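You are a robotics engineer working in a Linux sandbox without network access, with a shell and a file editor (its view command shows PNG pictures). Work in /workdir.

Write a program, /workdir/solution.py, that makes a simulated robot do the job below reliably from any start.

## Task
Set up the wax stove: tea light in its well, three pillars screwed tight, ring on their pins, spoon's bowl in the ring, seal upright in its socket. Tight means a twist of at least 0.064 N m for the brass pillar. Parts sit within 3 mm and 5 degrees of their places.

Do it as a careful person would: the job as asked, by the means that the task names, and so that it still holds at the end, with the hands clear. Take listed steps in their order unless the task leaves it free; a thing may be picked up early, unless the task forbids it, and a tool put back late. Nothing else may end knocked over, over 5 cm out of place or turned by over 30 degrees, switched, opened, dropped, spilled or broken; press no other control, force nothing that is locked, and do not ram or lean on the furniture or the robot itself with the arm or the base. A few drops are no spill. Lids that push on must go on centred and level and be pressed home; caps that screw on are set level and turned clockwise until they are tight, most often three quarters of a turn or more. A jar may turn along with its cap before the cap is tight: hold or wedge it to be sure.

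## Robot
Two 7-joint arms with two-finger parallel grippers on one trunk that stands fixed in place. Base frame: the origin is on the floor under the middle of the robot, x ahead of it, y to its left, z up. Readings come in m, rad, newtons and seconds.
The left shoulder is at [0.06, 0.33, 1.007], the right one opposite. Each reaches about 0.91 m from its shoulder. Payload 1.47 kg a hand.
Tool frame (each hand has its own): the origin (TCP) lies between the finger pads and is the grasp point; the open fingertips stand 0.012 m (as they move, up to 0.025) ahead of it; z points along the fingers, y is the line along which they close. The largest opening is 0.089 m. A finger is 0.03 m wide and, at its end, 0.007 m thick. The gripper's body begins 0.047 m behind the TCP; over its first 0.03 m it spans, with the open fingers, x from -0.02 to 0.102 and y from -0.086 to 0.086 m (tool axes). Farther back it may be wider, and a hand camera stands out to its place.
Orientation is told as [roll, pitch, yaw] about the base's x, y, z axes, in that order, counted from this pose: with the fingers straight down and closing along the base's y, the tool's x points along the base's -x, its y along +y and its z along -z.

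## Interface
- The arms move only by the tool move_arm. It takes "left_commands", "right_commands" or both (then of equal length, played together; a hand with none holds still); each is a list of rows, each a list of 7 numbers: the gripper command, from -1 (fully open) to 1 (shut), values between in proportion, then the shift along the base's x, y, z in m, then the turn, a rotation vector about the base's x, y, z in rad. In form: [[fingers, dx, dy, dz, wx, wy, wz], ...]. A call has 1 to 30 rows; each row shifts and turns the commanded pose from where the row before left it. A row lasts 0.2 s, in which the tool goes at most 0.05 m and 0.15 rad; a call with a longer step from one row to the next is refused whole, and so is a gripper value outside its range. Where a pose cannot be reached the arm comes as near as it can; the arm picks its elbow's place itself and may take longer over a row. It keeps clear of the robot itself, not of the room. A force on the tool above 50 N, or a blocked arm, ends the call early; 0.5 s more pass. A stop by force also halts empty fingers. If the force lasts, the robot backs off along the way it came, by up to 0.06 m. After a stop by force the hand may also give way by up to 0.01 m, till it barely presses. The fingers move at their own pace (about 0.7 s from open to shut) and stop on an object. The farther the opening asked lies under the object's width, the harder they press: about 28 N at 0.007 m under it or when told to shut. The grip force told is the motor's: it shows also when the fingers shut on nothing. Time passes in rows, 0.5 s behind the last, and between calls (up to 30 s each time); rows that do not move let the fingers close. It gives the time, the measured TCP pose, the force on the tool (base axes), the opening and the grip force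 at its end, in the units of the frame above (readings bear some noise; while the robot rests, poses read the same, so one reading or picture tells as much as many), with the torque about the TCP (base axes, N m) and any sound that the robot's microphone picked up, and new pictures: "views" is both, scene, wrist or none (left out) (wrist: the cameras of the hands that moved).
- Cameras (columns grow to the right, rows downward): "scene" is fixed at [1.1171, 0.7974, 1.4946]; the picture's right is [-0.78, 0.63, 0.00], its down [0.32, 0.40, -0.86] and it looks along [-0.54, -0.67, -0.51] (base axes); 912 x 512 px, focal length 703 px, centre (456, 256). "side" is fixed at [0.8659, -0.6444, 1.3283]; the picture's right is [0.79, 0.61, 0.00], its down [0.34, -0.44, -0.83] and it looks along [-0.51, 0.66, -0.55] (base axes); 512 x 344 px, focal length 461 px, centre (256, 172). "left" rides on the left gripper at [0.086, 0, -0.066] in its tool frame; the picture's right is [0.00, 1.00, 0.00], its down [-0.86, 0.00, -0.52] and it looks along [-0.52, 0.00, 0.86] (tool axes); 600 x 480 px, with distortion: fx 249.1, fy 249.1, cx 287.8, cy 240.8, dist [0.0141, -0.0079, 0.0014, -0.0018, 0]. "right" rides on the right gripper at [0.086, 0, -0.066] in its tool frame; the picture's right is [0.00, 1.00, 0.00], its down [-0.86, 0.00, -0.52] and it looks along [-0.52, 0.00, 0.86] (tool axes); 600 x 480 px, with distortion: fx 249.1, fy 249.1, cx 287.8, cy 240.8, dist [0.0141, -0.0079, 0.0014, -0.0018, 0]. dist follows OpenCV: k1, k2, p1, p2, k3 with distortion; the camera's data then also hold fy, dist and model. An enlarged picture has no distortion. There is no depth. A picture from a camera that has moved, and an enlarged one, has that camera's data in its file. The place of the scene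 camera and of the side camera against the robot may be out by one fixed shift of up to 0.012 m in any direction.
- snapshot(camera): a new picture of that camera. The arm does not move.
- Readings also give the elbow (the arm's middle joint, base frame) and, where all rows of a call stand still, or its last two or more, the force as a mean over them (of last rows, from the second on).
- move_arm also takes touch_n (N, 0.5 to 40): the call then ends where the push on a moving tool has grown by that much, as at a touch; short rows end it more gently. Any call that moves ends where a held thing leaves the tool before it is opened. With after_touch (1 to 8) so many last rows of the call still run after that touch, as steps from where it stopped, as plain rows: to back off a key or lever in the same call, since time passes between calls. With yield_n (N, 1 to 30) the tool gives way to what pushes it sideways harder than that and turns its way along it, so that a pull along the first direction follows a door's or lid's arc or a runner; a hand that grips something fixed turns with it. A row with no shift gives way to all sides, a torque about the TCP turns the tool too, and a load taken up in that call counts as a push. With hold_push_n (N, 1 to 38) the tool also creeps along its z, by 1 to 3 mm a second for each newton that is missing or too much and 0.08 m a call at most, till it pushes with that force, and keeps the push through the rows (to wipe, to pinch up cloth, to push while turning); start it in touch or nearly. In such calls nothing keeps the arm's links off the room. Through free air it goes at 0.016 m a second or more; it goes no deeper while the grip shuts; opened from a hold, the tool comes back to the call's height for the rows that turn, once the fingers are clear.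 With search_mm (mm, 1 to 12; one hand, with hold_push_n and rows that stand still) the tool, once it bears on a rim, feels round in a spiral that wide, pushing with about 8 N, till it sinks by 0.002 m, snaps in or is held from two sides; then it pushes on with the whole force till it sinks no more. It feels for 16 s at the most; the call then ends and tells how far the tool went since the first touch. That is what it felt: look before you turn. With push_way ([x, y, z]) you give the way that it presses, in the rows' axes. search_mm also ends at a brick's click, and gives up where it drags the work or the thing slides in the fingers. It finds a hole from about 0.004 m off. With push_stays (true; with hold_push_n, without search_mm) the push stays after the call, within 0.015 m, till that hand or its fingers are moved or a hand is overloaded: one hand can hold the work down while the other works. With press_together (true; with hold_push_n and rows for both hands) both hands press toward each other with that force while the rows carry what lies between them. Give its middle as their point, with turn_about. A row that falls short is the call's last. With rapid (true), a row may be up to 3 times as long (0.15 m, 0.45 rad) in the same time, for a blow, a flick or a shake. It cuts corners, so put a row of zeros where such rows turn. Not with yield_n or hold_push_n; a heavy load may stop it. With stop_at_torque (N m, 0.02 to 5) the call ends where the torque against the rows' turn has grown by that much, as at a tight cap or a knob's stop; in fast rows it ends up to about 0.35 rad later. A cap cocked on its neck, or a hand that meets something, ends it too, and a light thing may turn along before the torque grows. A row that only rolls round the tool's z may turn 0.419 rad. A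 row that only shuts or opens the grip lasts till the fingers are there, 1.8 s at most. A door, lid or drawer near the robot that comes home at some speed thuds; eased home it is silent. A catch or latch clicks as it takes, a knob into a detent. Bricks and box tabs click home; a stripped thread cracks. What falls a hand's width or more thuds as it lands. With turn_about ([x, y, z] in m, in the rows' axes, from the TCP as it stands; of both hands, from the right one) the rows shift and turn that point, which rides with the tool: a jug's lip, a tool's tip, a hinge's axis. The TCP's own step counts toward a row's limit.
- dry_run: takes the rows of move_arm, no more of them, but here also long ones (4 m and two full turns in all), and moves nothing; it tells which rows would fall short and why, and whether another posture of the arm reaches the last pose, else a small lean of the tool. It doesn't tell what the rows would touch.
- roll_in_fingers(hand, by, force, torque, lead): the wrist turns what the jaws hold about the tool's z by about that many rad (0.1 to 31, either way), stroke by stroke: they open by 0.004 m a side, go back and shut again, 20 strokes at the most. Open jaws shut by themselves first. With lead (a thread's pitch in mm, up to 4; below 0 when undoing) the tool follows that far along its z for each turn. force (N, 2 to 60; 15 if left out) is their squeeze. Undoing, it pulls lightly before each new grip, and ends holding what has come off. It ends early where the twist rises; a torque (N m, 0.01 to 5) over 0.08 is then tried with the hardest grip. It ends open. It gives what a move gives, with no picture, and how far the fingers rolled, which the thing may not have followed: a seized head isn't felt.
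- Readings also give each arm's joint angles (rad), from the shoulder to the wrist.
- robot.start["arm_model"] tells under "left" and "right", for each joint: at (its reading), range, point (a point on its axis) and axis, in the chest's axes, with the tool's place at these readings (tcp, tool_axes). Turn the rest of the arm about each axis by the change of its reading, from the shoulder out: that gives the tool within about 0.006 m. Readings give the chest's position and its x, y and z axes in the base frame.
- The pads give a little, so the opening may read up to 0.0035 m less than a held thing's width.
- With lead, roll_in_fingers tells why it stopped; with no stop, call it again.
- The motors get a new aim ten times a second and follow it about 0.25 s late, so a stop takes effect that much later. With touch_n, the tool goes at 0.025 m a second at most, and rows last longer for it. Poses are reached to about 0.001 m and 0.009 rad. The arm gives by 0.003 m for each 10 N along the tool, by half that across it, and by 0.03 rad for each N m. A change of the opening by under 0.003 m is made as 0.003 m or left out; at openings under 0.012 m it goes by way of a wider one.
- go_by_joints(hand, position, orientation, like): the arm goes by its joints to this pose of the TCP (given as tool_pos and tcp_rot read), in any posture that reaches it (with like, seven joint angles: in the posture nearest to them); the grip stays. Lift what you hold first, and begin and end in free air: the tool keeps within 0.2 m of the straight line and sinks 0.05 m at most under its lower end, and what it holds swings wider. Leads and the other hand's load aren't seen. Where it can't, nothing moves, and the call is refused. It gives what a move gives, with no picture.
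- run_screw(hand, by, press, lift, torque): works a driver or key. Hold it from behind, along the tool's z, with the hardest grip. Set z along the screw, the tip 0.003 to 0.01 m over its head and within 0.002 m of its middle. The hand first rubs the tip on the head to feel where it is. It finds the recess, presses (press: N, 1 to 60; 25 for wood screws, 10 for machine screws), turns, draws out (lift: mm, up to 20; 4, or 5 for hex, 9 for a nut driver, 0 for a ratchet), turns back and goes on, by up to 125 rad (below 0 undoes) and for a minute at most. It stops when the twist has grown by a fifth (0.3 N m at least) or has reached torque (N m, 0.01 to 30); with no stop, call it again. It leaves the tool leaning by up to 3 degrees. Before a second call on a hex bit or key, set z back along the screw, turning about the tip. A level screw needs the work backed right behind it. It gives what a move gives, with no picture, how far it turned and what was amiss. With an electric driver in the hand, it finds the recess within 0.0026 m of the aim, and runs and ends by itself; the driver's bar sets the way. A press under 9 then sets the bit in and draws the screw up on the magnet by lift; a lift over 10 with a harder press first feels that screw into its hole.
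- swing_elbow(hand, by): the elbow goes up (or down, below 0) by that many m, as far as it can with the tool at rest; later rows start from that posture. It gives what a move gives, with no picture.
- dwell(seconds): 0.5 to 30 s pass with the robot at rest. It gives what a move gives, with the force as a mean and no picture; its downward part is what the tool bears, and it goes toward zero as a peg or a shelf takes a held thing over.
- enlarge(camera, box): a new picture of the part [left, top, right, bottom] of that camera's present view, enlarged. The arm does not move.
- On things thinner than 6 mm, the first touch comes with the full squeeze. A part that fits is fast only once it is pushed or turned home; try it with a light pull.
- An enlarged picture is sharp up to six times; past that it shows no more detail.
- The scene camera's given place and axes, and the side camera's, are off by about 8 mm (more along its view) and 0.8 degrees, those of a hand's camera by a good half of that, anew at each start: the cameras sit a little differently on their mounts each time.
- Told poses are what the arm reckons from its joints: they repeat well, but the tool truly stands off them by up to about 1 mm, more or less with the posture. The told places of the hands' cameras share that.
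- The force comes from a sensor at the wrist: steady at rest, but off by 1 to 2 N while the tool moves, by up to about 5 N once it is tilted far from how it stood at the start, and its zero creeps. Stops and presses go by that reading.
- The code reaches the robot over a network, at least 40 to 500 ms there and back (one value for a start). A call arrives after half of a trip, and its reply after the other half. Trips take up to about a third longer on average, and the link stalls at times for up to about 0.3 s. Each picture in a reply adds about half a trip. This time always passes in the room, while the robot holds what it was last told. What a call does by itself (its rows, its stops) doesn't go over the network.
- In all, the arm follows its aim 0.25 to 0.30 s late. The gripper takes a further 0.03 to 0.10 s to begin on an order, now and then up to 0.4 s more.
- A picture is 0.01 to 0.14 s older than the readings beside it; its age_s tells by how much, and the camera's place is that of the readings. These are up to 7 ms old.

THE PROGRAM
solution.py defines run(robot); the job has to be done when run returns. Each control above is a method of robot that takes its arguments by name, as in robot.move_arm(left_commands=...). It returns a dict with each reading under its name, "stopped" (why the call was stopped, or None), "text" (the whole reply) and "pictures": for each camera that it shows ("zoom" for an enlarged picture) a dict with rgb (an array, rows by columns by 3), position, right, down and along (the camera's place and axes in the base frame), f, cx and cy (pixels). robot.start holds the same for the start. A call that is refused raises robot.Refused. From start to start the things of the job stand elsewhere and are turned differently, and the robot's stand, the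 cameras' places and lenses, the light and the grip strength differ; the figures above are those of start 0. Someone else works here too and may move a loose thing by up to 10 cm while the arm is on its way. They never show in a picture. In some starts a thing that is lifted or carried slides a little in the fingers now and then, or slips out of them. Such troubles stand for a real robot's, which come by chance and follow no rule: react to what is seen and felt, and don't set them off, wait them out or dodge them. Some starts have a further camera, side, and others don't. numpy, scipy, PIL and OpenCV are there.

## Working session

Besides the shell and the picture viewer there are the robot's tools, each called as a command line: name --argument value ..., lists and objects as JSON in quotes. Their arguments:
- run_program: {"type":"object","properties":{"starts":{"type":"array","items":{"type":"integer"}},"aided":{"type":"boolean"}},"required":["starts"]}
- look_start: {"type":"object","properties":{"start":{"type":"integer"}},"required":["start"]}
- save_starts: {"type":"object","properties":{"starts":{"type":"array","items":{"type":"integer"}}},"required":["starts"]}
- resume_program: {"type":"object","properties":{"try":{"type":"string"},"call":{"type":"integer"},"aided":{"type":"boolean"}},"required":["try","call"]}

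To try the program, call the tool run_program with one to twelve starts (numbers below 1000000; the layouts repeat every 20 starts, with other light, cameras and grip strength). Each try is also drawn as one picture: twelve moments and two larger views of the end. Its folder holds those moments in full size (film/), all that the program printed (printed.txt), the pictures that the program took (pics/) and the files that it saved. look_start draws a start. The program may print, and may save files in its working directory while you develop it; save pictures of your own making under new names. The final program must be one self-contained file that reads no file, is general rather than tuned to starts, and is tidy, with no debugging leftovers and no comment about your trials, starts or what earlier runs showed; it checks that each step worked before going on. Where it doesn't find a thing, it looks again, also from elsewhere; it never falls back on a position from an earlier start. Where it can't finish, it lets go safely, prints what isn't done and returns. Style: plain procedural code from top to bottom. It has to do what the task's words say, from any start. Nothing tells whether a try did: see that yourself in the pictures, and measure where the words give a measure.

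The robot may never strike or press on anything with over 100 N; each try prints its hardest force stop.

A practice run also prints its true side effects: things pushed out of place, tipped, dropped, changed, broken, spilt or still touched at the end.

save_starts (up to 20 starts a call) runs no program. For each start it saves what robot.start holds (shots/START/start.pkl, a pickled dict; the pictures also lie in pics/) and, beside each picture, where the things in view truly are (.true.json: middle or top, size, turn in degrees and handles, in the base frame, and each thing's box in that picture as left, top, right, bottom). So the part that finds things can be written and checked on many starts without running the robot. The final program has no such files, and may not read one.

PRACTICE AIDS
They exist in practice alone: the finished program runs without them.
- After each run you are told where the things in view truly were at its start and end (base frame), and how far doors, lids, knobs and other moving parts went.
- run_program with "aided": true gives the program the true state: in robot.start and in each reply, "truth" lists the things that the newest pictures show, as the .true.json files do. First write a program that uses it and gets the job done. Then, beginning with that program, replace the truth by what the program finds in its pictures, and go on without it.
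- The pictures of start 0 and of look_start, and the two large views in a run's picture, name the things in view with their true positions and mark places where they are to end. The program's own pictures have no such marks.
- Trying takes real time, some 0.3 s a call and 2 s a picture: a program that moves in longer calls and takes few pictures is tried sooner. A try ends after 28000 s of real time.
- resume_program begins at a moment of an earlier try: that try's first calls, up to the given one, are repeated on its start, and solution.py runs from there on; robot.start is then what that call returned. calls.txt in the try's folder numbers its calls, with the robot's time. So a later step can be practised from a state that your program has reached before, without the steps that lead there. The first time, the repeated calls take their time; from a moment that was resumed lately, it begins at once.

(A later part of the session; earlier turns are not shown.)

```bash
cd /workdir && wc -l src/*.py && cat src/a_head.py src/b_parts.py src/c_arm.py
```

```text
  100 src/a_head.py
  162 src/b_parts.py
  202 src/c_arm.py
  200 src/d_cam.py
  210 src/e_find.py
  132 src/f_plan.py
  341 src/g_steps.py
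 1347 total
"""Sets up the wax stove: tea light, three pillars, ring, spoon and seal.

Poses are 4 x 4 matrices in the robot's base frame. Lengths are in metres, except
where a table of a part's shape is marked as millimetres.
"""
from contextlib import suppress
from itertools import product
from types import SimpleNamespace

import cv2
import numpy as np
from scipy.optimize import least_squares
from scipy.spatial.transform import Rotation

MM = 0.001
X, Y, Z = np.eye(3)
inv = np.linalg.inv
norm = np.linalg.norm


class Unfinished(Exception):
    """The job cannot go on; the text says why."""


class Setback(Exception):
    """A step did not work, and may be begun again; the text says what was seen or felt."""


# ---------------------------------------------------------------- geometry

def unit(v):
    return v / (norm(v, axis=-1, keepdims=True) + 1e-12)


def turn(v):
    return Rotation.from_rotvec(v).as_matrix()


def rotvec(R):
    return Rotation.from_matrix(R).as_rotvec()


def frame(place=(0, 0, 0), axes=np.eye(3)):
    T = np.eye(4)
    T[:3, :3], T[:3, 3] = axes, place
    return T


def spin(angle):
    return frame(axes=turn(angle * Z))


def nudge(x):
    return frame(x[:3], turn(x[3:]))


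def apply(T, points):
    return np.asarray(points) @ T[:3, :3].T + T[:3, 3]


def raised(T, by):
    return frame(by * Z) @ T


def heading(v):
    return np.arctan2(v[1], v[0])


def angle_between(a, b):
    return np.arctan2(norm(np.cross(a, b)), a @ b)


def swing(a, b):
    """The shortest rotation vector that takes direction a to direction b."""
    return unit(np.cross(a, b)) * angle_between(a, b)


def circle(count, span=2 * np.pi):
    return np.arange(count) * span / count


def polar(radius, angle, height=0.0):
    return np.array([radius * np.cos(angle), radius * np.sin(angle), height])


def lathe(profile, at=(0, 0, 0), count=48):
    """Points of a turned shape about z, from (radius, height) pairs in millimetres."""
    return np.array([polar(r, a, h) for r, h in profile for a in circle(count)]) * MM + at


def rod(profile, height, count=24):
    """Points of a turned shape about a line along x, from (radius, x) pairs in millimetres."""
    return lathe(profile, count=count)[:, [2, 0, 1]] + height * MM * Z


def block(xs, ys, zs):
    """Points of a box, from coordinates in millimetres."""
    return np.array([[x, y, z] for x in xs for y in ys for z in zs]) * MM


# ---------------------------------------------------------------- the parts

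THIRDS = np.radians([90, 210, 330])
WELL = np.array([-42 * MM, 0, 0])
SOCKET = np.array([58 * MM, 0, 0])
STUDS = [WELL + polar(29 * MM, a) for a in THIRDS]
CUP = np.array([-56, -49, 0]) * MM
HOOP = np.array([53, 33, 0]) * MM
SLAB_HEIGHT = 22 * MM
WELL_DEPTH = 5 * MM
SOCKET_DEPTH = 10 * MM
STUD_HEIGHT = 8 * MM
PILLAR_HEIGHT = 50.5 * MM
RING_HEIGHT = 7 * MM


def piece(points, channel=None, sign=0, kind="solid", lip=0):
    """A convex piece of a part, inside which sign * channel is higher than around it.

    Solid pieces together make the part's silhouette. A "face" is a flat mark on the
    part's top, a "bore" a hole of which the near edge shows, and a "top" a flat top
    of which the far edges show. A lip, so many millimetres wide, shows a second edge.
    """
    return SimpleNamespace(points=points, channel=channel, sign=sign, kind=kind, lip=lip * MM)


SHAPES = {
    "base": [piece(lathe([(21.24, 0)], WELL), "yellow", 1, "face"),
             piece(lathe([(14.63, 0)], SOCKET), "yellow", 1, "face"),
             piece(block((-100.1, 100.1), (-50.1, 50.1), (0,)), "marble", 1, "top")]
    + [piece(lathe([(2.45, 0), (2.45, 6.76), (1.44, 8)], at, 24), "yellow", 1) for at in STUDS],
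    "tea light": [piece(lathe([(19.1, 0), (19.1, 16)]), lip=1.2), piece(lathe([(19.1, 16)]), kind="face", lip=1.2)],
    "pillar": [piece(lathe([(5.9, 0), (5.9, 50.5)]), "yellow", 1),
               piece(lathe([(2.55, 50.5), (2.55, 54), (1.4, 56.6)], count=24), "yellow", 1)],
    "ring": [piece(lathe([(38.9, 0), (38.9, 7)], count=96), "yellow", 1),
             piece(lathe([(16.65, 7)]), "yellow", -1, "bore")]
    + [piece(lathe([(2.96, 7)], polar(29 * MM, a), 24), "light", -1, "face") for a in THIRDS],
    "spoon": [piece(lathe([(20.93, 0), (20.93, 1.7)]), "red", 1),
              piece(lathe([(14.97, 1.7)]), "red", 1, "face"),
              piece(block((19, 48), (-3.57, 3.57), (0.4, 1.6)), "red", 1),
              piece(rod([(4.44, 46.3), (5.85, 51.1), (6.24, 101.1), (2.86, 106)], 3.1), "light", -1),
              piece(lathe([(15.8 * np.cos(a), 1.7 - 14.8 * np.sin(a))
                           for a in np.linspace(0.1, 1.5, 7)], count=24), "red", 1)],
    "seal": [piece(lathe([(12.3, 0), (12.3, 11.2), (7, 14)]), "yellow", 1),
             piece(lathe([(7.1, 21), (7.7, 26), (7.7, 28), (6.05, 33)], count=24), "light", -1),
             piece(lathe([(6.05, 33), (6.5, 40), (7.9, 48)], count=24), "light", -1),
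             piece(lathe([(7.9, 48), (10.3, 56), (11.85, 62), (11.85, 68), (11.7, 74),
                          (8.7, 79), (4, 84)], count=32), "light", -1)],
    "tray": [piece(block((-90, 90), (-80, 80), [16]), kind="face"),
             piece(block((-86, 86), (-76, 76), [16]), kind="face")],
}


def mark(channel, contrast, inside, outside):
    """Pairs of points on and beside a part, between which a channel differs by about so much."""
    return SimpleNamespace(channel=channel, contrast=contrast, inside=inside, outside=outside)


def round_mark(channel, contrast, inside, outside, heights, at=(0, 0, 0), count=8):
    return mark(channel, contrast, *(lathe([(r, h) for h in heights], at, count)
                                     for r in (inside, outside)))


def border(x, y, z):
    """Points along the four sides of a level rectangle, from its half sizes in millimetres."""
    return np.vstack([block((-x, x), (-30, 0, 30), (z,)), block((-70, -25, 25, 70), (-y, y), (z,))])


# The first mark of each part is a round one; the search begins with that alone.
MARKS = {
    "base": [round_mark("marble", -0.3, 7, 23, [0], SOCKET),
             mark("marble", 0.25, border(92, 42, 0), border(112, 62, -10)),
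             round_mark("marble", -0.3, 18, 30, [0], WELL)],
    "tea light": [round_mark("marble", 0.3, 14, 26, [16]),
                  round_mark("marble", 0.3, 6, 23, [16], count=12)],
    "pillar": [round_mark("yellow", 0.35, 0, 11, [25]),
               round_mark("yellow", 0.35, 0, 10, [5, 15, 35, 46], count=6),
               mark("yellow", 0.35, block([0], [0], (1, 51)), block([0], [0], (-15, 67)))],
    "ring": [round_mark("yellow", 0.35, 34, 46, [7]),
             round_mark("yellow", 0.35, 22, 11, [7]),
             mark("light", -0.4, *(np.array([polar(r, a, 7) for a in THIRDS]) * MM for r in (29, 22)))],
    "spoon": [round_mark("red", 0.25, 15, 27, [1]),
              mark("light", -0.4, block((56, 70, 84, 98), (0, 0), (3,)),
                   block((56, 70, 84, 98), (-12, 12), (3,))),
              mark("red", 0.25, block((28, 40), (0, 0), (1,)), block((28, 40), (-10, 10), (1,)))],
    "seal": [round_mark("yellow", 0.35, 8, 19, [8]),
             round_mark("light", -0.4, 0, 13, [25, 40]),
             round_mark("light", -0.4, 5, 18, [60, 72])],
    "tray": [round_mark("red", 0.1, 0, 12, [16], (-88 * MM, -78 * MM, 0)),
             mark("red", 0.1, border(88, 78, 16), border(100, 90, 10)),
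             mark("red", 0.1, border(88, 78, 16), border(74, 64, 10))],
    "fittings": [round_mark("red", 0.1, 19.5, 32, [26], CUP),
                 round_mark("red", 0.1, 15.5, 0, [14], HOOP)],
}

STANDING = [np.eye(3)]
LYING = [turn(a * Z) @ turn(np.pi / 2 * Y) for a in circle(48)]
ATTITUDES = {
    "base": [turn(a * Z) for a in circle(120)],
    "tea light": STANDING,
    "pillar": STANDING + LYING,
    "ring": [turn(a * Z) for a in circle(24, 2 * np.pi / 3)],
    "spoon": [turn(a * Z) @ turn(b * Y) for a in circle(72) for b in (-0.3, -0.1, 0.1, 0.3)],
    "seal": STANDING + LYING,
    "tray": [turn(a * Z) for a in circle(180)],
}


def disc(radius, height):
    return lathe([(r, height) for r in np.linspace(0, radius, 5)], count=32)


def upstand(radius, heights, at=(0, 0, 0), count=12):
    return lathe([(radius, h) for h in heights], at, count)


# Points all over each thing, for keeping the hand clear of it.
BODIES = {
    "slab": block(np.arange(-100, 101, 2.5), np.arange(-50, 51, 2.5), [0]),
    "studs": np.vstack([upstand(2.5, (4, 8), at) for at in STUDS]),
    "tea light": np.vstack([disc(19.1, 16), upstand(19.1, (0, 8), count=32)]),
    "pillar": np.vstack([upstand(6, np.arange(0, 51, 5)), upstand(2, [56.6])]),
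    "ring": lathe(product((17, 24, 31, 39), (0, 7))),
    "spoon": np.vstack([disc(21, 1.7), disc(8, -13), block(range(21, 47, 4), (-3.6, 3.6), [1.6]),
                        rod([(6, x) for x in range(46, 107, 4)], 3.1, 8)]),
    "seal": upstand(12.3, range(0, 85, 4), count=16),
    "tray floor": block(np.arange(-85, 86, 2.5), np.arange(-75, 76, 2.5), [8]),
    "tray": np.vstack([block((-90, -86, 86, 90), range(-80, 81, 4), (10, 16)),
                       block(range(-90, 91, 4), (-80, -76, 76, 80), (10, 16))]),
    "fittings": np.vstack([lathe(product((17, 22), (14, 20, 26)), CUP, 32),
                           lathe(product((13, 17.5), [15]), HOOP, 32),
                           block((-21, -16), range(-59, -38, 4), (14, 20, 26)),
                           block((-65, -59, -21, -15), range(-10, 67, 4), (14, 20))]),
}


def hold(point, width, leans, beyonds, along=None, aside=0, cost=0, drop=0):
    """A way to take a part, in millimetres: the fingers close on a point with their tips beyond it.

    They close from any side, or across the axis `along`. The tool leans about the line
    along which they close, and has the point by `aside` toward the lower edge of its fingers.
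    Where the fingertips come to rest before the part does, it is let go by `drop` too high.
    """
    return SimpleNamespace(point=np.array(point) * MM, width=width * MM, along=along, cost=cost,
                           leans=sorted({s * a for a in leans for s in (-1, 1)}),
                           beyonds=np.array(beyonds) * MM, aside=aside * MM, drop=drop * MM)


SCREW_HOLD = 45 * MM
HOLDS = {
    "tea light": [hold(12 * Z, 38, (0, 0.25), (5, 2), aside=7)],
    "pillar": [hold(45 * Z, 11.8, [0], [24.9]), hold(40 * Z, 11.8, (0.3, 0.6), [12], cost=3)],
    "ring": [hold(3.5 * Z, 77.6, (0, 0.2), [2.5])],
    "spoon": [hold((x, 0, 3.1), 12, (0, 0.25, 0.5), (7, 4, 2.5), X, cost=(x - 64) / 25)
              for x in (64, 78, 92, 104)]
    + [hold(0.85 * Z, 41.8, [0], [4], X, aside=5, cost=8, drop=3.2)],
    "seal": [hold(67 * Z, 23.7, (0, 0.3, 0.6), [14])],
}
HOLDS_LYING = {
    "pillar": [hold(h * Z, 11.8, (0.45, 0.6, 0.8, 1.0), (3, 1.5), Z, 11, (40 - h) / 10) for h in (40, 28, 16)],
    "seal": [hold(66 * Z, 23.7, (0.45, 0.6, 0.8, 1.0), (7, 4), Z, 8)],
}
# ---------------------------------------------------------------- the arms

SIDE = {"left": 1, "right": -1}
OTHER = {"left": "right", "right": "left"}
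DOWN = np.diag([-1.0, 1.0, -1.0])
OPEN = 0.089
WRIST_BACK, WRIST_ASIDE = 0.247, 0.076
FULL_STRETCH = 0.645
CRUISE = 0.115
EASY_POSTURE = [0.3, -0.7, -0.3, 2.3, -0.2, 1.5, -1.4]


def call(job, control, **arguments):
    reply = getattr(job.robot, control)(**arguments)
    if "left_tool_pos" in reply:
        job.now, job.settled = reply, control == "dwell"
    return reply


def settle(job):
    if not job.settled:
        call(job, "dwell", seconds=0.5)


def tool(job, hand):
    axes = Rotation.from_euler("xyz", job.now[hand + "_tcp_rot"]).as_matrix() @ DOWN
    return frame(job.now[hand + "_tool_pos"], axes)


def gap(job, hand):
    return job.now[hand + "_finger_gap"]


def fingertip(opening):
    """How far the fingertips stand ahead of the TCP; the fingers swing on a linkage."""
    return np.sqrt(0.055 ** 2 - (opening / 2 - 0.009) ** 2) - 0.030


def hand_boxes(opening):
    """The low and high corners of boxes round the half of the hand at y > 0, in the tool frame."""
    half, tip = opening / 2 / MM, fingertip(opening) / MM
    return np.array([[(-15, half, tip - 15), (15, half + 8, tip)],
                     [(-15, half, tip - 38), (15, half + 13, tip - 15)],
                     [(-20, half, -47), (20, half + 26, tip - 36)],
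                     [(-20, 0, -77), (102, 86, -47)],
                     [(-55, 0, -260), (110, 86, -77)]]) * MM


def hand_corners(opening):
    corners = np.array([c for box in hand_boxes(opening) for c in product(*box.T)])
    return np.vstack([corners, corners * [1, -1, 1]])


def bearing(job, hand, place):
    return heading(place - job.shoulder[hand])


def stretch(job, hand, T):
    """The distance from shoulder to wrist that a tool pose needs."""
    way = T[:3, 3] - WRIST_BACK * T[:3, 2] - job.shoulder[hand]
    along = way @ T[:3, 2]
    return np.hypot(norm(way - along * T[:3, 2]) - WRIST_ASIDE, along)


def lean_and_twist(job, hand, T, near=np.pi):
    """A tool pose's lean from the plumb line, and its twist.

    The twist is the tool's yaw counted from the bearing of the shoulder, in the way
    that the last joint turns; that joint's stops lie near 0 and 2 pi.
    """
    lean = swing(-Z, T[:3, 2])
    upright = turn(-lean) @ T[:3, :3] @ DOWN
    twist = SIDE[hand] * (heading(upright[:, 0]) - bearing(job, hand, T[:3, 3]))
    return lean, (twist - near + np.pi) % (2 * np.pi) + near - np.pi


def posed(job, hand, place, twist, lean=(0, 0, 0)):
    yaw = bearing(job, hand, place) + SIDE[hand] * twist
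    return frame(place, turn(lean) @ turn(yaw * Z) @ DOWN)


def eased(job, hand, T, pivot):
    """The pose, leaned outward about the pivot as far as it takes to bring it within reach."""
    axis = unit(np.cross(T[:3, 3] - job.shoulder[hand], Z))
    for angle in np.arange(0, 0.9, 0.03):
        leaned = frame(pivot, turn(angle * axis)) @ frame(-pivot) @ T
        if stretch(job, hand, leaned) < FULL_STRETCH - 4 * MM:
            break
    return leaned


def overhead(job, hand, T, points):
    """The pose above T at which the tool's points are higher than all things on the table."""
    above = raised(T, max(0, job.table + CRUISE - apply(T, points)[:, 2].min()))
    return eased(job, hand, above, above[:3, 3])


def path(job, hand, start, goal, twists, step=0.045, angle=0.14):
    """Poses along a straight line. The twists at its ends are taken nearest to the given ones."""
    lean0, twist0 = lean_and_twist(job, hand, start, twists[0])
    lean1, twist1 = lean_and_twist(job, hand, goal, twists[1])
    yaw0 = bearing(job, hand, start[:3, 3]) + SIDE[hand] * twist0
    yaw1 = bearing(job, hand, goal[:3, 3]) + SIDE[hand] * twist1
    way = goal[:3, 3] - start[:3, 3]
    count = int(max(norm(way) / step, (abs(yaw1 - yaw0) + norm(lean1 - lean0)) / angle)) + 1
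    return [frame(start[:3, 3] + s * way,
                  turn(lean0 + s * (lean1 - lean0)) @ turn((yaw0 + s * (yaw1 - yaw0)) * Z) @ DOWN)
            for s in np.linspace(0, 1, count + 1)]


def rows_along(job, hand, poses):
    return [[job.grip[hand], *map(float, np.r_[b[:3, 3] - a[:3, 3], rotvec(b[:3, :3] @ a[:3, :3].T)])]
            for a, b in zip(poses, poses[1:])]


def twist_now(job, hand):
    return lean_and_twist(job, hand, tool(job, hand), job.now[hand + "_joint angles"][6] + np.pi)[1]


def play(job, hand, rows, **options):
    """Plays the rows, and tells why they were stopped. A part that is lost on the way is a setback."""
    for first in range(0, len(rows), 30):
        reply = call(job, "move_arm", **{hand + "_commands": rows[first:first + 30]}, **options)
        if job.load[hand] and gap(job, hand) < job.load[hand].width - 5 * MM:
            name, job.load[hand] = job.load[hand].name, None
            job.loose[name].insert(0, frame(np.r_[tool(job, hand)[:2, 3], job.table]))
            raise Setback(f"the {name} left the fingers")
        if reply["stopped"]:
            return reply["stopped"]
    return None


def move(job, hand, goal, step=0.045, unwind=False, **options):
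    """Goes straight to the goal; with unwind, the long way round if the last joint needs that."""
    twist = twist_now(job, hand)
    poses = path(job, hand, tool(job, hand), goal, (twist, np.pi if unwind else twist), step)
    return play(job, hand, rows_along(job, hand, poses), **options)


def carried_points(job, hand):
    load = job.load[hand]
    corners = hand_corners(gap(job, hand))
    return np.vstack([corners, apply(load.held, BODIES[load.name])]) if load else corners


def rise(job, hand):
    start = tool(job, hand)
    above = overhead(job, hand, start, carried_points(job, hand))
    if above[2, 3] > start[2, 3] + 3 * MM:
        move(job, hand, above, 0.03)


def travel(job, hand, goal):
    """Takes the tool to the pose above the goal, over all things on the table."""
    rise(job, hand)
    points = carried_points(job, hand)
    start, end = tool(job, hand), overhead(job, hand, goal, points)
    way = path(job, hand, start, end, (twist_now(job, hand), np.pi))
    dip = job.table + CRUISE - min(apply(T, points)[:, 2].min() for T in way)
    if dip > 8 * MM:
        move(job, hand, raised(start, dip))
        end = raised(end, dip)
    stopped = move(job, hand, end, 0.035 if job.load[hand] else 0.048, unwind=True)
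    if stopped:
        raise Setback(f"the {hand} arm was stopped on its way: {stopped}")


def park(job, hand):
    if hand not in job.parked:
        travel(job, hand, posed(job, hand, np.array([0.33, 0.42 * SIDE[hand], job.table + 0.32]), 1.5))
        job.parked.add(hand)


def take_turn(job, hand):
    """Clears the other arm out of the way, and unwinds this one if its upper joints near their stops."""
    park(job, OTHER[hand])
    joints = job.now[hand + "_joint angles"]
    if not job.load[hand] and max(abs(joints[0]), abs(joints[2])) > 2.1:
        park(job, hand)
        with suppress(job.robot.Refused):
            call(job, "go_by_joints", hand=hand, position=list(job.now[hand + "_tool_pos"]),
                 orientation=list(job.now[hand + "_tcp_rot"]), like=EASY_POSTURE)
    job.parked.discard(hand)


def set_fingers(job, hand, opening):
    job.grip[hand] = float(np.clip(1 - 2 * opening / OPEN, -1, 1))
    play(job, hand, [[job.grip[hand], 0, 0, 0, 0, 0, 0]])


def trim(job, hand, goal, point, within):
    """Takes out the arm's own sticking, till a point on the tool is at its goal."""
    for tries in range(4):
        settle(job)
        miss = apply(goal, point) - apply(tool(job, hand), point)
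        if norm(miss) > 5 * MM:
            raise Setback(f"the {hand} arm did not get where it should")
        if tries == 3 or norm(miss[:2]) < within and abs(miss[2]) < 2 * within:
            return
        play(job, hand, [[job.grip[hand], *(0.6 * miss).tolist(), 0, 0, 0]])
```

```bash
cd /workdir && cat src/d_cam.py src/e_find.py
```

```text
# ---------------------------------------------------------------- pictures

LENS = frame([0.086, 0, -0.066], turn(-0.5436 * Y) @ turn(np.pi / 2 * Z))
LEAST_FALL = {"marble": 0.08, "yellow": 0.08, "red": 0.03, "light": 0.06}
LEAST_CHANGE = 0.035


def channels(rgb):
    """Maps in which the materials stand out, whatever the brightness."""
    smooth = cv2.GaussianBlur(rgb.astype(np.float32), (0, 0), 0.9)
    red, green, blue = np.moveaxis(smooth, 2, 0)
    r, g, b = np.log(red + 8), np.log(green + 8), np.log(blue + 8)
    return {"colour": smooth, "yellow": g - b, "red": r - g, "light": (r + g + b) / 3,
            "marble": (1.5 * blue - 0.5 * red) / (np.percentile(green, 90) + 1)}


def look(job, hand, point, radius):
    """An enlarged picture of a ball round the point, from where the hand is."""
    settle(job)
    lens = job.lens[hand]
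    height, width = lens["rgb"].shape[:2]
    x, y, z = apply(inv(tool(job, hand) @ LENS @ job.mount[hand]), point)
    z = max(z, 0.03)
    half = np.array([width, height]) * np.clip(lens["f"] * radius / z / height, 1 / 12, 0.5)
    middle = np.clip(np.array([x, y]) / z * lens["f"] + [lens["cx"], lens["cy"]],
                     half, [width, height] - half)
    box = [int(round(v)) for v in (*(middle - half), *(middle + half))]
    picture = call(job, "enlarge", camera=hand, box=box)["pictures"]["zoom"]
    axes = np.array([picture["right"], picture["down"], picture["along"]]).T
    wrist = frame(job.now[hand + "_tool_pos"], turn(rotvec(axes)) @ LENS[:3, :3].T)
    view = SimpleNamespace(wrist=wrist, pose=wrist @ LENS @ job.mount[hand], f=picture["f"],
                           centre=np.array([picture["cx"], picture["cy"]]) - 0.5,
                           maps=channels(picture["rgb"]))
    blank_fingers(view, gap(job, hand))
    return view


def blank_fingers(view, opening):
    for points in finger_shapes(opening):
        corners = hull(view, apply(view.wrist, points))[1].round().astype(np.int32)
        for image in view.maps.values():
            cv2.fillConvexPoly(image, corners, [np.nan] * 3)


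def finger_shapes(opening):
    """Convex outlines of the fingers, their links and the gripper's body, in the tool frame."""
    half, tip = opening / 2 / MM, fingertip(opening) / MM
    shapes = [block((-30, 30), (-60, 60), (-47, -80))]
    for side in (-1, 1):
        shapes.append(np.vstack([
            block((-15, 15), (side * half, side * (half + 7)), (tip,)),
            block((-15, 15), (side * half, side * (half + 12)), (tip - 38,))]))
        shapes.append(np.vstack([
            block((-19, 19), (side * (half + 3), side * (half + 24)), (tip - 36, tip - 60)),
            block((-19, 19), (side * 10, side * 48), (-60,))]))
    return shapes


def project(view, points):
    seen = (points - view.pose[:3, 3]) @ view.pose[:3, :3]
    return seen[..., :2] / np.maximum(seen[..., 2:], MM) * view.f + view.centre


def sample(image, pixels):
    """The image's values at rows of pixels; not a number where it shows nothing."""
    pixels = np.clip(pixels, -9, 9999).astype(np.float32)
    return np.vstack([cv2.remap(image, pixels[first:first + 30000], None, cv2.INTER_LINEAR,
                                borderValue=[np.nan] * 3) for first in range(0, len(pixels), 30000)])


def hull(view, points):
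    """The corners of a convex shape's outline: their indices, and their pixels."""
    pixels = project(view, points)
    corners = cv2.convexHull(pixels.astype(np.float32), returnPoints=False)[:, 0]
    return corners, pixels[corners]


def covered(view, points, pixels, margin):
    corners = hull(view, points)[1]
    outward = unit((np.roll(corners, -1, 0) - corners)[:, ::-1] * [1, -1])
    return (pixels @ outward.T - (corners * outward).sum(1) < margin).all(1)


def outline(view, points):
    """Evenly spread points on a convex shape's outline, and its outward normals in the picture."""
    corners, pixels = hull(view, points)
    sides = np.roll(pixels, -1, 0) - pixels
    ends = np.r_[0, np.cumsum(norm(sides, axis=1) + 1e-6)]
    count = int(np.clip(ends[-1] / 5, 12, 100))
    marks = (np.arange(count) + 0.5) * ends[-1] / count
    side = np.searchsorted(ends, marks) - 1
    share = ((marks - ends[side]) / np.diff(ends)[side])[:, None]
    spots = points[corners[side]] * (1 - share) + points[np.roll(corners, -1)[side]] * share
    return spots, unit(sides[side][:, ::-1] * [1, -1])


def visible_outlines(view, shape, T, hidden):
    """For each piece of a shape at pose T, the points of its outline that the view can show."""
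    eye = view.pose[:3, 3]
    placed = [apply(T, part.points) for part in shape]
    for part, points in zip(shape, placed):
        spots, normals = outline(view, points)
        pixels = project(view, spots)
        keep = np.ones(len(spots), bool)
        if part.kind == "solid":
            for other, other_points in zip(shape, placed):
                if other is not part and other.kind == "solid":
                    keep &= ~covered(view, other_points, pixels + normals, 0.5)
        else:
            keep &= (eye - spots) @ T[:3, 2] > 0.15 * norm(eye - spots, axis=1)
        if part.kind == "bore":
            keep &= ((spots - points.mean(0)) * (eye - spots)).sum(1) > 0
        if part.kind == "top":
            share = apply(inv(T), spots)[:, :2] / part.points.max(0)[:2]
            beyond = share * apply(inv(T), eye)[:2] / part.points.max(0)[:2]
            keep &= ((abs(share) > 0.999) & (beyond < 1)).any(1) & (abs(share).min(1) < 0.8)
        for other_points in hidden:
            keep &= ~covered(view, other_points, pixels, 2.0)
        if keep.any():
            yield part, spots[keep], normals[keep]


def pixel_size(view, spots):
    return max(np.median(apply(inv(view.pose), spots)[:, 2]), 0.03) / view.f


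def edge_profiles(view, part, spots, normals, steps):
    """Across an outline: how fast the colour changes, and how much that is like the piece's edge."""
    across = project(view, spots)[:, None] + normals[:, None] * steps[:, None]
    along = (normals[:, ::-1] * [1, -1])[:, None]
    colour = np.mean([sample(view.maps["colour"], across + s * along) for s in (-2, 0, 2)], 0)
    change = norm(colour[:, 3:-1] - colour[:, 1:-3], axis=2)
    strength = change / (norm(colour[:, 2:-2], axis=2) + 40) / LEAST_CHANGE
    if part.channel:
        values = part.sign * sample(view.maps[part.channel], across)
        strength = np.minimum(strength, (values[:, :-4] - values[:, 4:]) / LEAST_FALL[part.channel])
    return change, strength


def find_edges(view, part, spots, normals, reach):
    """Searches across an outline for the piece's edge: its offsets, where found, where in view."""
    size = pixel_size(view, spots)
    half = int((reach + part.lip) / size) + 2
    steps = np.arange(-half - 3, half + 4.0)
    change, strength = edge_profiles(view, part, spots, normals, steps)
    shown = np.isfinite(strength[:, half - 1:half + 4]).all(1)
    before, at, after = change[:, :-2], change[:, 1:-1], change[:, 2:]
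    peaks = (at >= before) & (at > after) & (strength[:, 1:-1] > 1)
    strength = np.where(peaks, strength[:, 1:-1], 0)
    for step in range(2, int(part.lip / size) + 1):
        strength[:, :-step] *= ~peaks[:, step:]
    merit = strength / (strength + 1.5) * (1 - 0.6 * (steps[3:-3] / half) ** 2)
    best = np.arange(len(spots)), merit.argmax(1)
    bend = np.minimum(before[best] - 2 * at[best] + after[best], -1e-9)
    offset = steps[3:-3][best[1]] + 0.5 * (before[best] - after[best]) / bend
    return offset * size, shown & (merit[best] > 0), shown


def fit(views, shape, T, spread, reaches, basis=None, hidden=(), least=12):
    """Moves a shape from pose T till its outlines lie on the edges in the views.

    spread is how far it may plausibly shift and turn along the axes of basis (its own
    frame if none is given); each outline may also seem a little too wide or too narrow.
    Gives the pose and the share of the outlines that is matched. That share is not a
    number, and so neither high nor low, where less than least points of them are in view.
    """
    basis = T if basis is None else basis
    local, x, matched = inv(basis) @ T, np.zeros(6), 0.0
    for reach in np.array(reaches) * MM:
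        slopes, offsets, blurs, total = [], [], [], 0
        for view in views:
            for part, spots, normals in visible_outlines(view, shape, T, list(hidden)):
                offset, found, shown = find_edges(view, part, spots, normals, reach)
                seen = apply(inv(view.pose), spots)
                push = np.c_[normals, -(normals * seen[:, :2] / seen[:, 2:]).sum(1)]
                push = push @ view.pose[:3, :3].T @ basis[:3, :3]
                arm = apply(inv(basis), spots) - x[:3]
                slopes.append(np.c_[push, np.cross(arm, push)][found])
                offsets.append(offset[found])
                blurs.append(np.hypot(0.35 * MM, pixel_size(view, spots)))
                total += shown.sum()
        counts = list(map(len, offsets))
        if total < least:
            return basis @ local, np.nan
        if sum(counts) < 8:
            return T, 0.0
        J = np.c_[np.vstack(slopes), np.repeat(np.eye(len(counts)), counts, 0)]
        r, blur, step = np.concatenate(offsets), np.repeat(blurs, counts), np.zeros(J.shape[1])
        prior = np.r_[spread, 0.6 * np.array(blurs)] ** -2.0
        pull = prior * np.r_[x, np.zeros(len(counts))]
        for share in (1, 0.5, 0.3, 0.2, 0.2):
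            softness = np.maximum(share * reach, 0.4 * blur)
            weight = 0.3 / (1 + ((r - J @ step) / softness) ** 2) / np.maximum(blur, 0.5 * reach) ** 2
            step = np.linalg.solve((J.T * weight) @ J + np.diag(prior), (J.T * weight) @ r - pull)
        x = np.r_[x[:3] + step[:3], rotvec(turn(step[3:6]) @ turn(x[3:]))]
        T = basis @ nudge(x) @ local
        matched = (abs(r - J[:, :6] @ step[:6]) < np.maximum(blur, 0.4 * reach)).sum() / total
    return T, matched


# ---------------------------------------------------------------- finding things

COUNT = {"base": 1, "tray": 2, "tea light": 1, "pillar": 3, "ring": 1, "spoon": 1, "seal": 1}
ZONES = np.array([(0.55, 0.0), (0.55, 0.25), (0.53, -0.24), (0.5, 0.48), (0.5, -0.48),
                  (0.72, 0.16), (0.72, -0.16)])
LEAST_RATING = {"base": 0.2, "tray": 0.3}
MATCHED = 0.5


def likeness(views, m, places, axes):
    """How well the views show a mark of a part at each of the places and axes; 1 is best."""
    pairs = []
    for view in views:
        into_view = view.pose[:3, :3].T
        origins = ((places - view.pose[:3, 3]) @ into_view.T).astype(np.float32)[:, None]
        turned = (into_view @ axes).astype(np.float32)
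        values = []
        for points in (m.inside, m.outside):
            seen = origins + (turned @ points.T.astype(np.float32)).swapaxes(-1, -2)
            pixels = seen[..., :2] / np.maximum(seen[..., 2:], MM) * view.f + view.centre
            values.append(sample(view.maps[m.channel], pixels))
        pairs.append(np.clip((values[0] - values[1]) / m.contrast, -1, 1))
    pairs = np.hstack(pairs)
    return np.nansum(pairs, 1) / np.maximum(np.isfinite(pairs).sum(1), 0.7 * pairs.shape[1])


def candidates(views, name, spot, radius, heights):
    """Rough poses of a part whose first mark lies near the spot at one of the heights, best first."""
    first, *others = MARKS[name]
    middle = first.inside.mean(0)
    steps = np.arange(-radius, radius, 3 * MM)
    places = np.stack(np.meshgrid(spot[0] + steps, spot[1] + steps, heights), -1).reshape(-1, 3)
    scores = likeness(views, first, places - middle, np.eye(3))
    best = np.argsort(-scores)[:1000]
    axes = np.tile(ATTITUDES[name], (len(best), 1, 1))
    places, scores = (np.repeat(a[best], len(ATTITUDES[name]), 0) for a in (places, scores))
    for m in others:
        scores = scores + likeness(views, m, places - axes @ middle, axes)
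        best = np.argsort(-scores)[:20000]
        places, axes, scores = places[best], axes[best], scores[best]
    found = []
    while len(found) < 3 + 2 * COUNT[name] and len(scores) and scores[0] > 0.35 * len(MARKS[name]):
        found.append(frame(places[0] - axes[0] @ middle, axes[0]))
        rest = norm(places - places[0], axis=1) > 12 * MM
        places, axes, scores = places[rest], axes[rest], scores[rest]
    end_for_end = frame(2 * centre_of(name, np.eye(4)), turn(np.pi * X))
    return found + [T @ end_for_end for T in found if lying(T)]


def lying(T):
    return T[2, 2] < 0.5


def middle_of(name, T):
    return apply(T, SHAPES[name][0].points.mean(0))


def centre_of(name, T):
    return apply(T, (BODIES[name].min(0) + BODIES[name].max(0)) / 2)


def solids(name, T):
    return [apply(T, part.points) for part in SHAPES[name] if part.kind == "solid"]


def on_the_stove(job, but=None):
    return [points for name, T in job.done if T is not but for points in solids(name, job.base @ T)]


def still_loose(job, name):
    return COUNT[name] - sum(other == name for other, _ in job.done)


def fit_loose(job, views, name, T, reaches=(6, 4, 3, 2, 1.5, 1.2)):
    """Fits a part that rests by itself; tall things can only stand plumb."""
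    plumb = name in ("tea light", "pillar", "seal") and not lying(T)
    tilt = 0.004 if plumb else 0.02 if name in ("base", "tray") else 0.15
    spread = [0.01, 0.01, 0.001 if name == "tray" else 0.01, tilt, tilt, 0.15]
    hidden = [] if name == "base" else on_the_stove(job)
    return fit(views, SHAPES[name], T, spread, reaches, frame(middle_of(name, T)), hidden)


def detect(job, views, name, spot, radius):
    """The poses near the spot at which the views show a part that is not yet in its place."""
    rests = {"tray": [16], "base": range(4, 46, 6)}.get(name, range(5, 52, 6))
    rated, found = [], []
    for T in candidates(views, name, spot, radius, job.table + np.array(rests) * MM):
        T, matched = fit_loose(job, views, name, T)
        alike = np.mean([likeness(views, m, T[None, :3, 3], T[:3, :3]) for m in MARKS[name]])
        rated.append((np.nan_to_num(matched) * alike, T))
    for rating, T in sorted(rated, key=lambda r: -r[0]):
        apart = min([norm(middle_of(name, T) - middle_of(name, U)) for U in found], default=1)
        if rating > LEAST_RATING.get(name, 0.42) and apart > (0.15 if name == "tray" else 0.022):
            found.append(T)
    return found[:still_loose(job, name)]


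def view_from(job, hand, point, radius, twist, distance, pitch=0.0):
    """Brings the hand's camera to bear on a point, and takes a picture."""
    axes = posed(job, hand, point, twist)[:3, :3] @ turn(pitch * Y)
    for away in distance + np.arange(0, 0.2, 0.02):
        T = eased(job, hand, frame(point - axes @ apply(LENS, away * Z), axes), point)
        if apply(T, carried_points(job, hand))[:, 2].min() > job.table + CRUISE:
            break
    travel(job, hand, T)
    return look(job, hand, point, radius)


def two_views(job, hand, point, radius, twists):
    take_turn(job, hand)
    if gap(job, hand) < 0.08:
        rise(job, hand)
        set_fingers(job, hand, OPEN)
    order = sorted(twists, key=lambda t: abs(t - twist_now(job, hand)))
    return [view_from(job, hand, point, radius, t, 0.14 + radius) for t in order]


def nearer_hand(spot):
    return "left" if spot[1] > 0 else "right"


def survey(job, hand, spot, radius, twists, with_trays=False):
    """Looks at a part of the table from two sides, and notes anew what lies there."""
    views = two_views(job, hand, np.r_[spot[:2], job.table + 0.02], radius, twists)
    fresh = {}
    for name, poses in job.loose.items():
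        fresh[name] = detect(job, views, name, spot, radius) if still_loose(job, name) else []
        unseen = [T for T in poses
                  if all(norm(centre_of(name, T) - centre_of(name, U)) > 0.02 for U in fresh[name])]
        poses[:] = (fresh[name] + unseen)[:still_loose(job, name)]
    for T in detect(job, views, "tray", spot, radius) if with_trays else []:
        job.fixed += [("tray", T), ("tray floor", T)]
        for U in (T, T @ spin(np.pi)):
            if np.mean([likeness(views, m, U[None, :3, 3], U[:3, :3]) for m in MARKS["fittings"]]) > 0.3:
                job.fixed.append(("fittings", U))
    return views, fresh


def search_plan(job, last_seen):
    """Where to look, how wide and from which sides: at the last places first, then all over."""
    aside = 0.9 * (job.setbacks % 3)
    for spot in last_seen:
        yield spot, 0.16, (1.0 + aside, 2.7 + aside)
    for twists in ((0.6, 2.4), (3.6, 5.4)):
        for spot in sorted(ZONES, key=lambda z: norm(z - last_seen[0][:2]) if last_seen else 0):
            yield spot, 0.22, twists


def find(job, name):
    """Gives views that show a loose part, and the poses of those of its kind that are easiest to take."""
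    for spot, radius, twists in search_plan(job, [centre_of(name, T) for T in job.loose[name]]):
        views, fresh = survey(job, nearer_hand(spot), spot, radius, twists)
        standing = [T for T in fresh[name] if not lying(T)]
        if fresh[name] and not standing:  # only a close look tells the ends of a lying part apart
            views, fresh = survey(job, nearer_hand(spot), centre_of(name, fresh[name][0]), 0.05, twists)
        if fresh[name]:
            return views, standing or fresh[name]
    raise Unfinished(f"the {name} is nowhere to be seen")


def find_base(job, hand):
    last_seen = [] if job.base is None else [job.base[:3, 3]]
    for spot, radius, twists in search_plan(job, last_seen):
        views = two_views(job, hand, np.r_[spot[:2], job.table + 0.02], radius, twists)
        found = detect(job, views, "base", spot, radius + 0.06)
        if found:
            job.base = found[0]
            return
    raise Unfinished("the stove's base is nowhere to be seen")


def calibrate(job, hand):
    """Finds how the camera sits on its mount, from views of the base; tells whether that worked."""
    take_turn(job, hand)
    sights, spread = [], [0.02] * 3 + [0.03] * 3
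    for twist, pitch, distance in ((0.6, -0.35, 0.22), (0.6, 0.15, 0.22), (1.7, 0, 0.2),
                                   (2.9, 0.35, 0.22), (2.9, -0.2, 0.22)):
        view = view_from(job, hand, job.base[:3, 3], 0.115, twist, distance, pitch)
        T, _ = fit([view], SHAPES["base"][:3], job.base, spread, (14, 10, 7, 5, 3, 2))
        T, matched = fit([view], SHAPES["base"], T, spread, (2, 1, 0.6, 0.5))
        if matched > MATCHED:
            sights.append((view.wrist @ LENS, inv(view.pose) @ T))

    def misses(x):
        errors = [inv(job.base @ nudge(x[6:])) @ camera @ nudge(x[:6]) @ seen for camera, seen in sights]
        return np.concatenate([np.r_[e[:3, 3], 0.2 * rotvec(e[:3, :3])] for e in errors]) / MM

    if len(sights) < 4:
        return False
    solution = least_squares(misses, np.zeros(12), x_scale=MM, loss="cauchy", f_scale=0.3)
    if solution.fun.std() > 0.6:
        return False
    job.mount[hand], job.base = nudge(solution.x[:6]), job.base @ nudge(solution.x[6:])
    job.table = apply(job.base, block((-90, 90), (-40, 40), [0]))[:, 2].min() - SLAB_HEIGHT
    return True


def get_bearings(job):
    """Finds the base, calibrates both hand cameras on it, and takes stock of the table."""
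    for hand, zone in (("right", ZONES[2]), ("left", ZONES[1])):
        for attempt in range(4):
            if attempt or job.base is None:
                find_base(job, hand)
            if calibrate(job, hand):
                break
        else:
            raise Unfinished(f"the {hand} camera's views of the base do not agree")
        survey(job, hand, zone + [0, job.base[1, 3]], 0.22, (0.6, 2.4), with_trays=True)
```

```bash
cd /workdir && cat src/f_plan.py
```

```text
# ---------------------------------------------------------------- choosing a hand and a grip

TOO_COSTLY = 40


def obstacles(job, near, leave_out=None):
    """Rows for the points of the things round a place: x, y, z and the margin to keep from them."""
    things = [(name, T, 1 if name == "tray floor" else 2) for name, T in job.fixed]
    things += [("slab", job.base, 1), ("studs", job.base, 2)]
    things += [(name, job.base @ T, 3) for name, T in job.done]
    things += [(name, T, 7) for name, poses in job.loose.items() for T in poses if T is not leave_out]
    rows = np.vstack([with_margin(apply(T, BODIES[name]), margin) for name, T, margin in things]
                     + [with_margin(points, 2) for points in job.felt])
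    return rows[norm(rows[:, :2] - near[:2], axis=1) < 0.08 + 2 * (rows[:, 2] - job.table).clip(0.01)]


def with_margin(points, margin):
    return np.c_[points, np.full(len(points), margin * MM)]


def crowding(T, opening, rows, floor):
    """A cost that grows as the hand at pose T comes near to the floor or the obstacles."""
    lowest = apply(T, hand_corners(opening))[:, 2].min()
    rows = rows[rows[:, 2] + 5 * rows[:, 3] > lowest]
    local = apply(inv(T), rows[:, :3])
    local[:, 1] = abs(local[:, 1])
    away = np.min([norm(local - local.clip(low, high), axis=1) for low, high in hand_boxes(opening)], 0)
    nearness = (rows[:, 3] / away.clip(0.1 * MM)).max(initial=0)
    return 2 * nearness ** 2 + 2 * (MM / max(lowest - floor, 0.1 * MM)) ** 2


def awkwardness(job, hand, T):
    lean, twist = lean_and_twist(job, hand, T)
    spare = FULL_STRETCH - stretch(job, hand, T)
    if spare < 0 or not 0.4 < twist < 5.9 or norm(lean) > 1.15:
        return np.inf
    return 3 * norm(lean) + 0.08 * (twist - np.pi) ** 2 + 2 * max(0, 1 - spare / 0.025) ** 2


def grips(job, name, T):
    """All ways to take the part at pose T, each with its cost apart from the arm's."""
    others, own = obstacles(job, centre_of(name, T), T), with_margin(apply(T, BODIES[name]), 1.5)
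    bottom = own[:, 2].min()
    floor = max(job.table, bottom) if bottom < job.table + 4 * MM else job.table
    for way in (HOLDS_LYING if lying(T) else HOLDS).get(name, []):
        if way.along is None:
            upright, yaws = turn(swing(Z, T[:3, 2])), circle(36)
        else:
            upright, yaws = np.eye(3), heading(T[:3, :3] @ way.along) + circle(2)
        for yaw, lean, beyond in product(yaws, way.leans, way.beyonds):
            point = np.array([-way.aside if lean > 0 else way.aside, 0, fingertip(way.width) - beyond])
            pose = frame(apply(T, way.point), upright @ turn(yaw * Z) @ turn(lean * Y) @ DOWN) @ frame(-point)
            held = inv(pose) @ T
            cost, opening = min((crowding(pose, opening, others, floor) + crowding(pose, opening, own, 0), opening)
                                for opening in np.minimum(way.width + np.array([14, 9, 5]) * MM, OPEN))
            cost += crowding(pose, way.width, others, floor) + way.cost + 2 * (1 - beyond / way.beyonds[0])
            if name == "spoon" and held[0, 3] < 0:
                cost += 3  # the fingers would hide the bowl from the camera
            if cost < TOO_COSTLY:
                yield SimpleNamespace(name=name, held=held, point=point, width=way.width, drop=way.drop,
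                                      opening=opening, cost=cost, source=T)


def turns_of(name):
    """The turns about its upright axis in which a part may sit in its place."""
    if name == "spoon":
        return np.linspace(0.9, 2 * np.pi - 0.9, 27)  # the handle leaves the socket free
    return circle(3 if name == "ring" else 36)


def best_seat(job, hand, grip, places):
    """The cheapest of the places, in the base's frame, for a part in this grip; and its cost."""
    rows, options = obstacles(job, apply(job.base, places[0][:3, 3]), grip.source), []
    for place, angle in product(places, turns_of(grip.name)):
        seat = place @ spin(angle)
        pose = raised(job.base @ seat @ inv(grip.held), 3 * grip.drop)
        cost = awkwardness(job, hand, pose) + (1 + np.cos(angle) if grip.name == "spoon" else 0)
        options.append((cost, seat, pose))
    best = np.inf, None
    for cost, seat, pose in sorted(options, key=lambda option: option[0]):
        if cost < best[0]:
            cost += max(crowding(pose, opening, rows, job.table)
                        for opening in (grip.width, let_go_opening(grip)))
            best = min(best, (cost, seat), key=lambda option: option[0])
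    return best


def let_go_opening(grip):
    return min(grip.width + 10 * MM, OPEN)


def within_reach(job, hand, grip, seat):
    """Asks the robot whether the arm can make the whole way."""
    take, put = grip.source @ inv(grip.held), job.base @ seat @ inv(grip.held)
    points = np.vstack([hand_corners(grip.width), apply(grip.held, BODIES[grip.name])])
    over_take, over_put = overhead(job, hand, take, points), overhead(job, hand, put, points)
    poses, twist = [tool(job, hand)], twist_now(job, hand)
    for goal in (over_take, take, over_take, over_put, put):
        poses += path(job, hand, poses[-1], goal, (twist, np.pi), 0.3, 1.0)[1:]
        twist = np.pi
    try:
        reply = call(job, "dry_run", **{hand + "_commands": rows_along(job, hand, poses)})
    except job.robot.Refused:
        return False
    return "fall short" not in reply["text"]


def best_plans(job, hand, choices, places):
    """The few cheapest ways for one hand to bring a part to a place: cost, hand, grip and seat."""
    options = [(grip.cost + awkwardness(job, hand, grip.source @ inv(grip.held)) + (hand in job.parked), grip)
               for grip in choices]
    plans = []
    for cost, grip in sorted(options, key=lambda option: option[0]):
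        if cost > TOO_COSTLY or len(plans) >= 8 and cost + 1.5 > min(p[0] for p in plans):
            break
        seat_cost, seat = best_seat(job, hand, grip, places)
        if cost + seat_cost < TOO_COSTLY:
            plans.append((cost + seat_cost, hand, grip, seat))
    return sorted(plans, key=lambda p: p[0])[:8]


def plan(job, name, poses, places):
    """The hand, grip and seat by which one of the parts at these poses is best brought to a place."""
    choices = [grip for T in poses for grip in grips(job, name, T)]
    plans = [p for hand in SIDE for p in best_plans(job, hand, choices, places)]
    for _, hand, grip, seat in sorted(plans, key=lambda p: p[0]):
        take_turn(job, hand)
        if within_reach(job, hand, grip, seat):
            return hand, grip, seat
    return None
```

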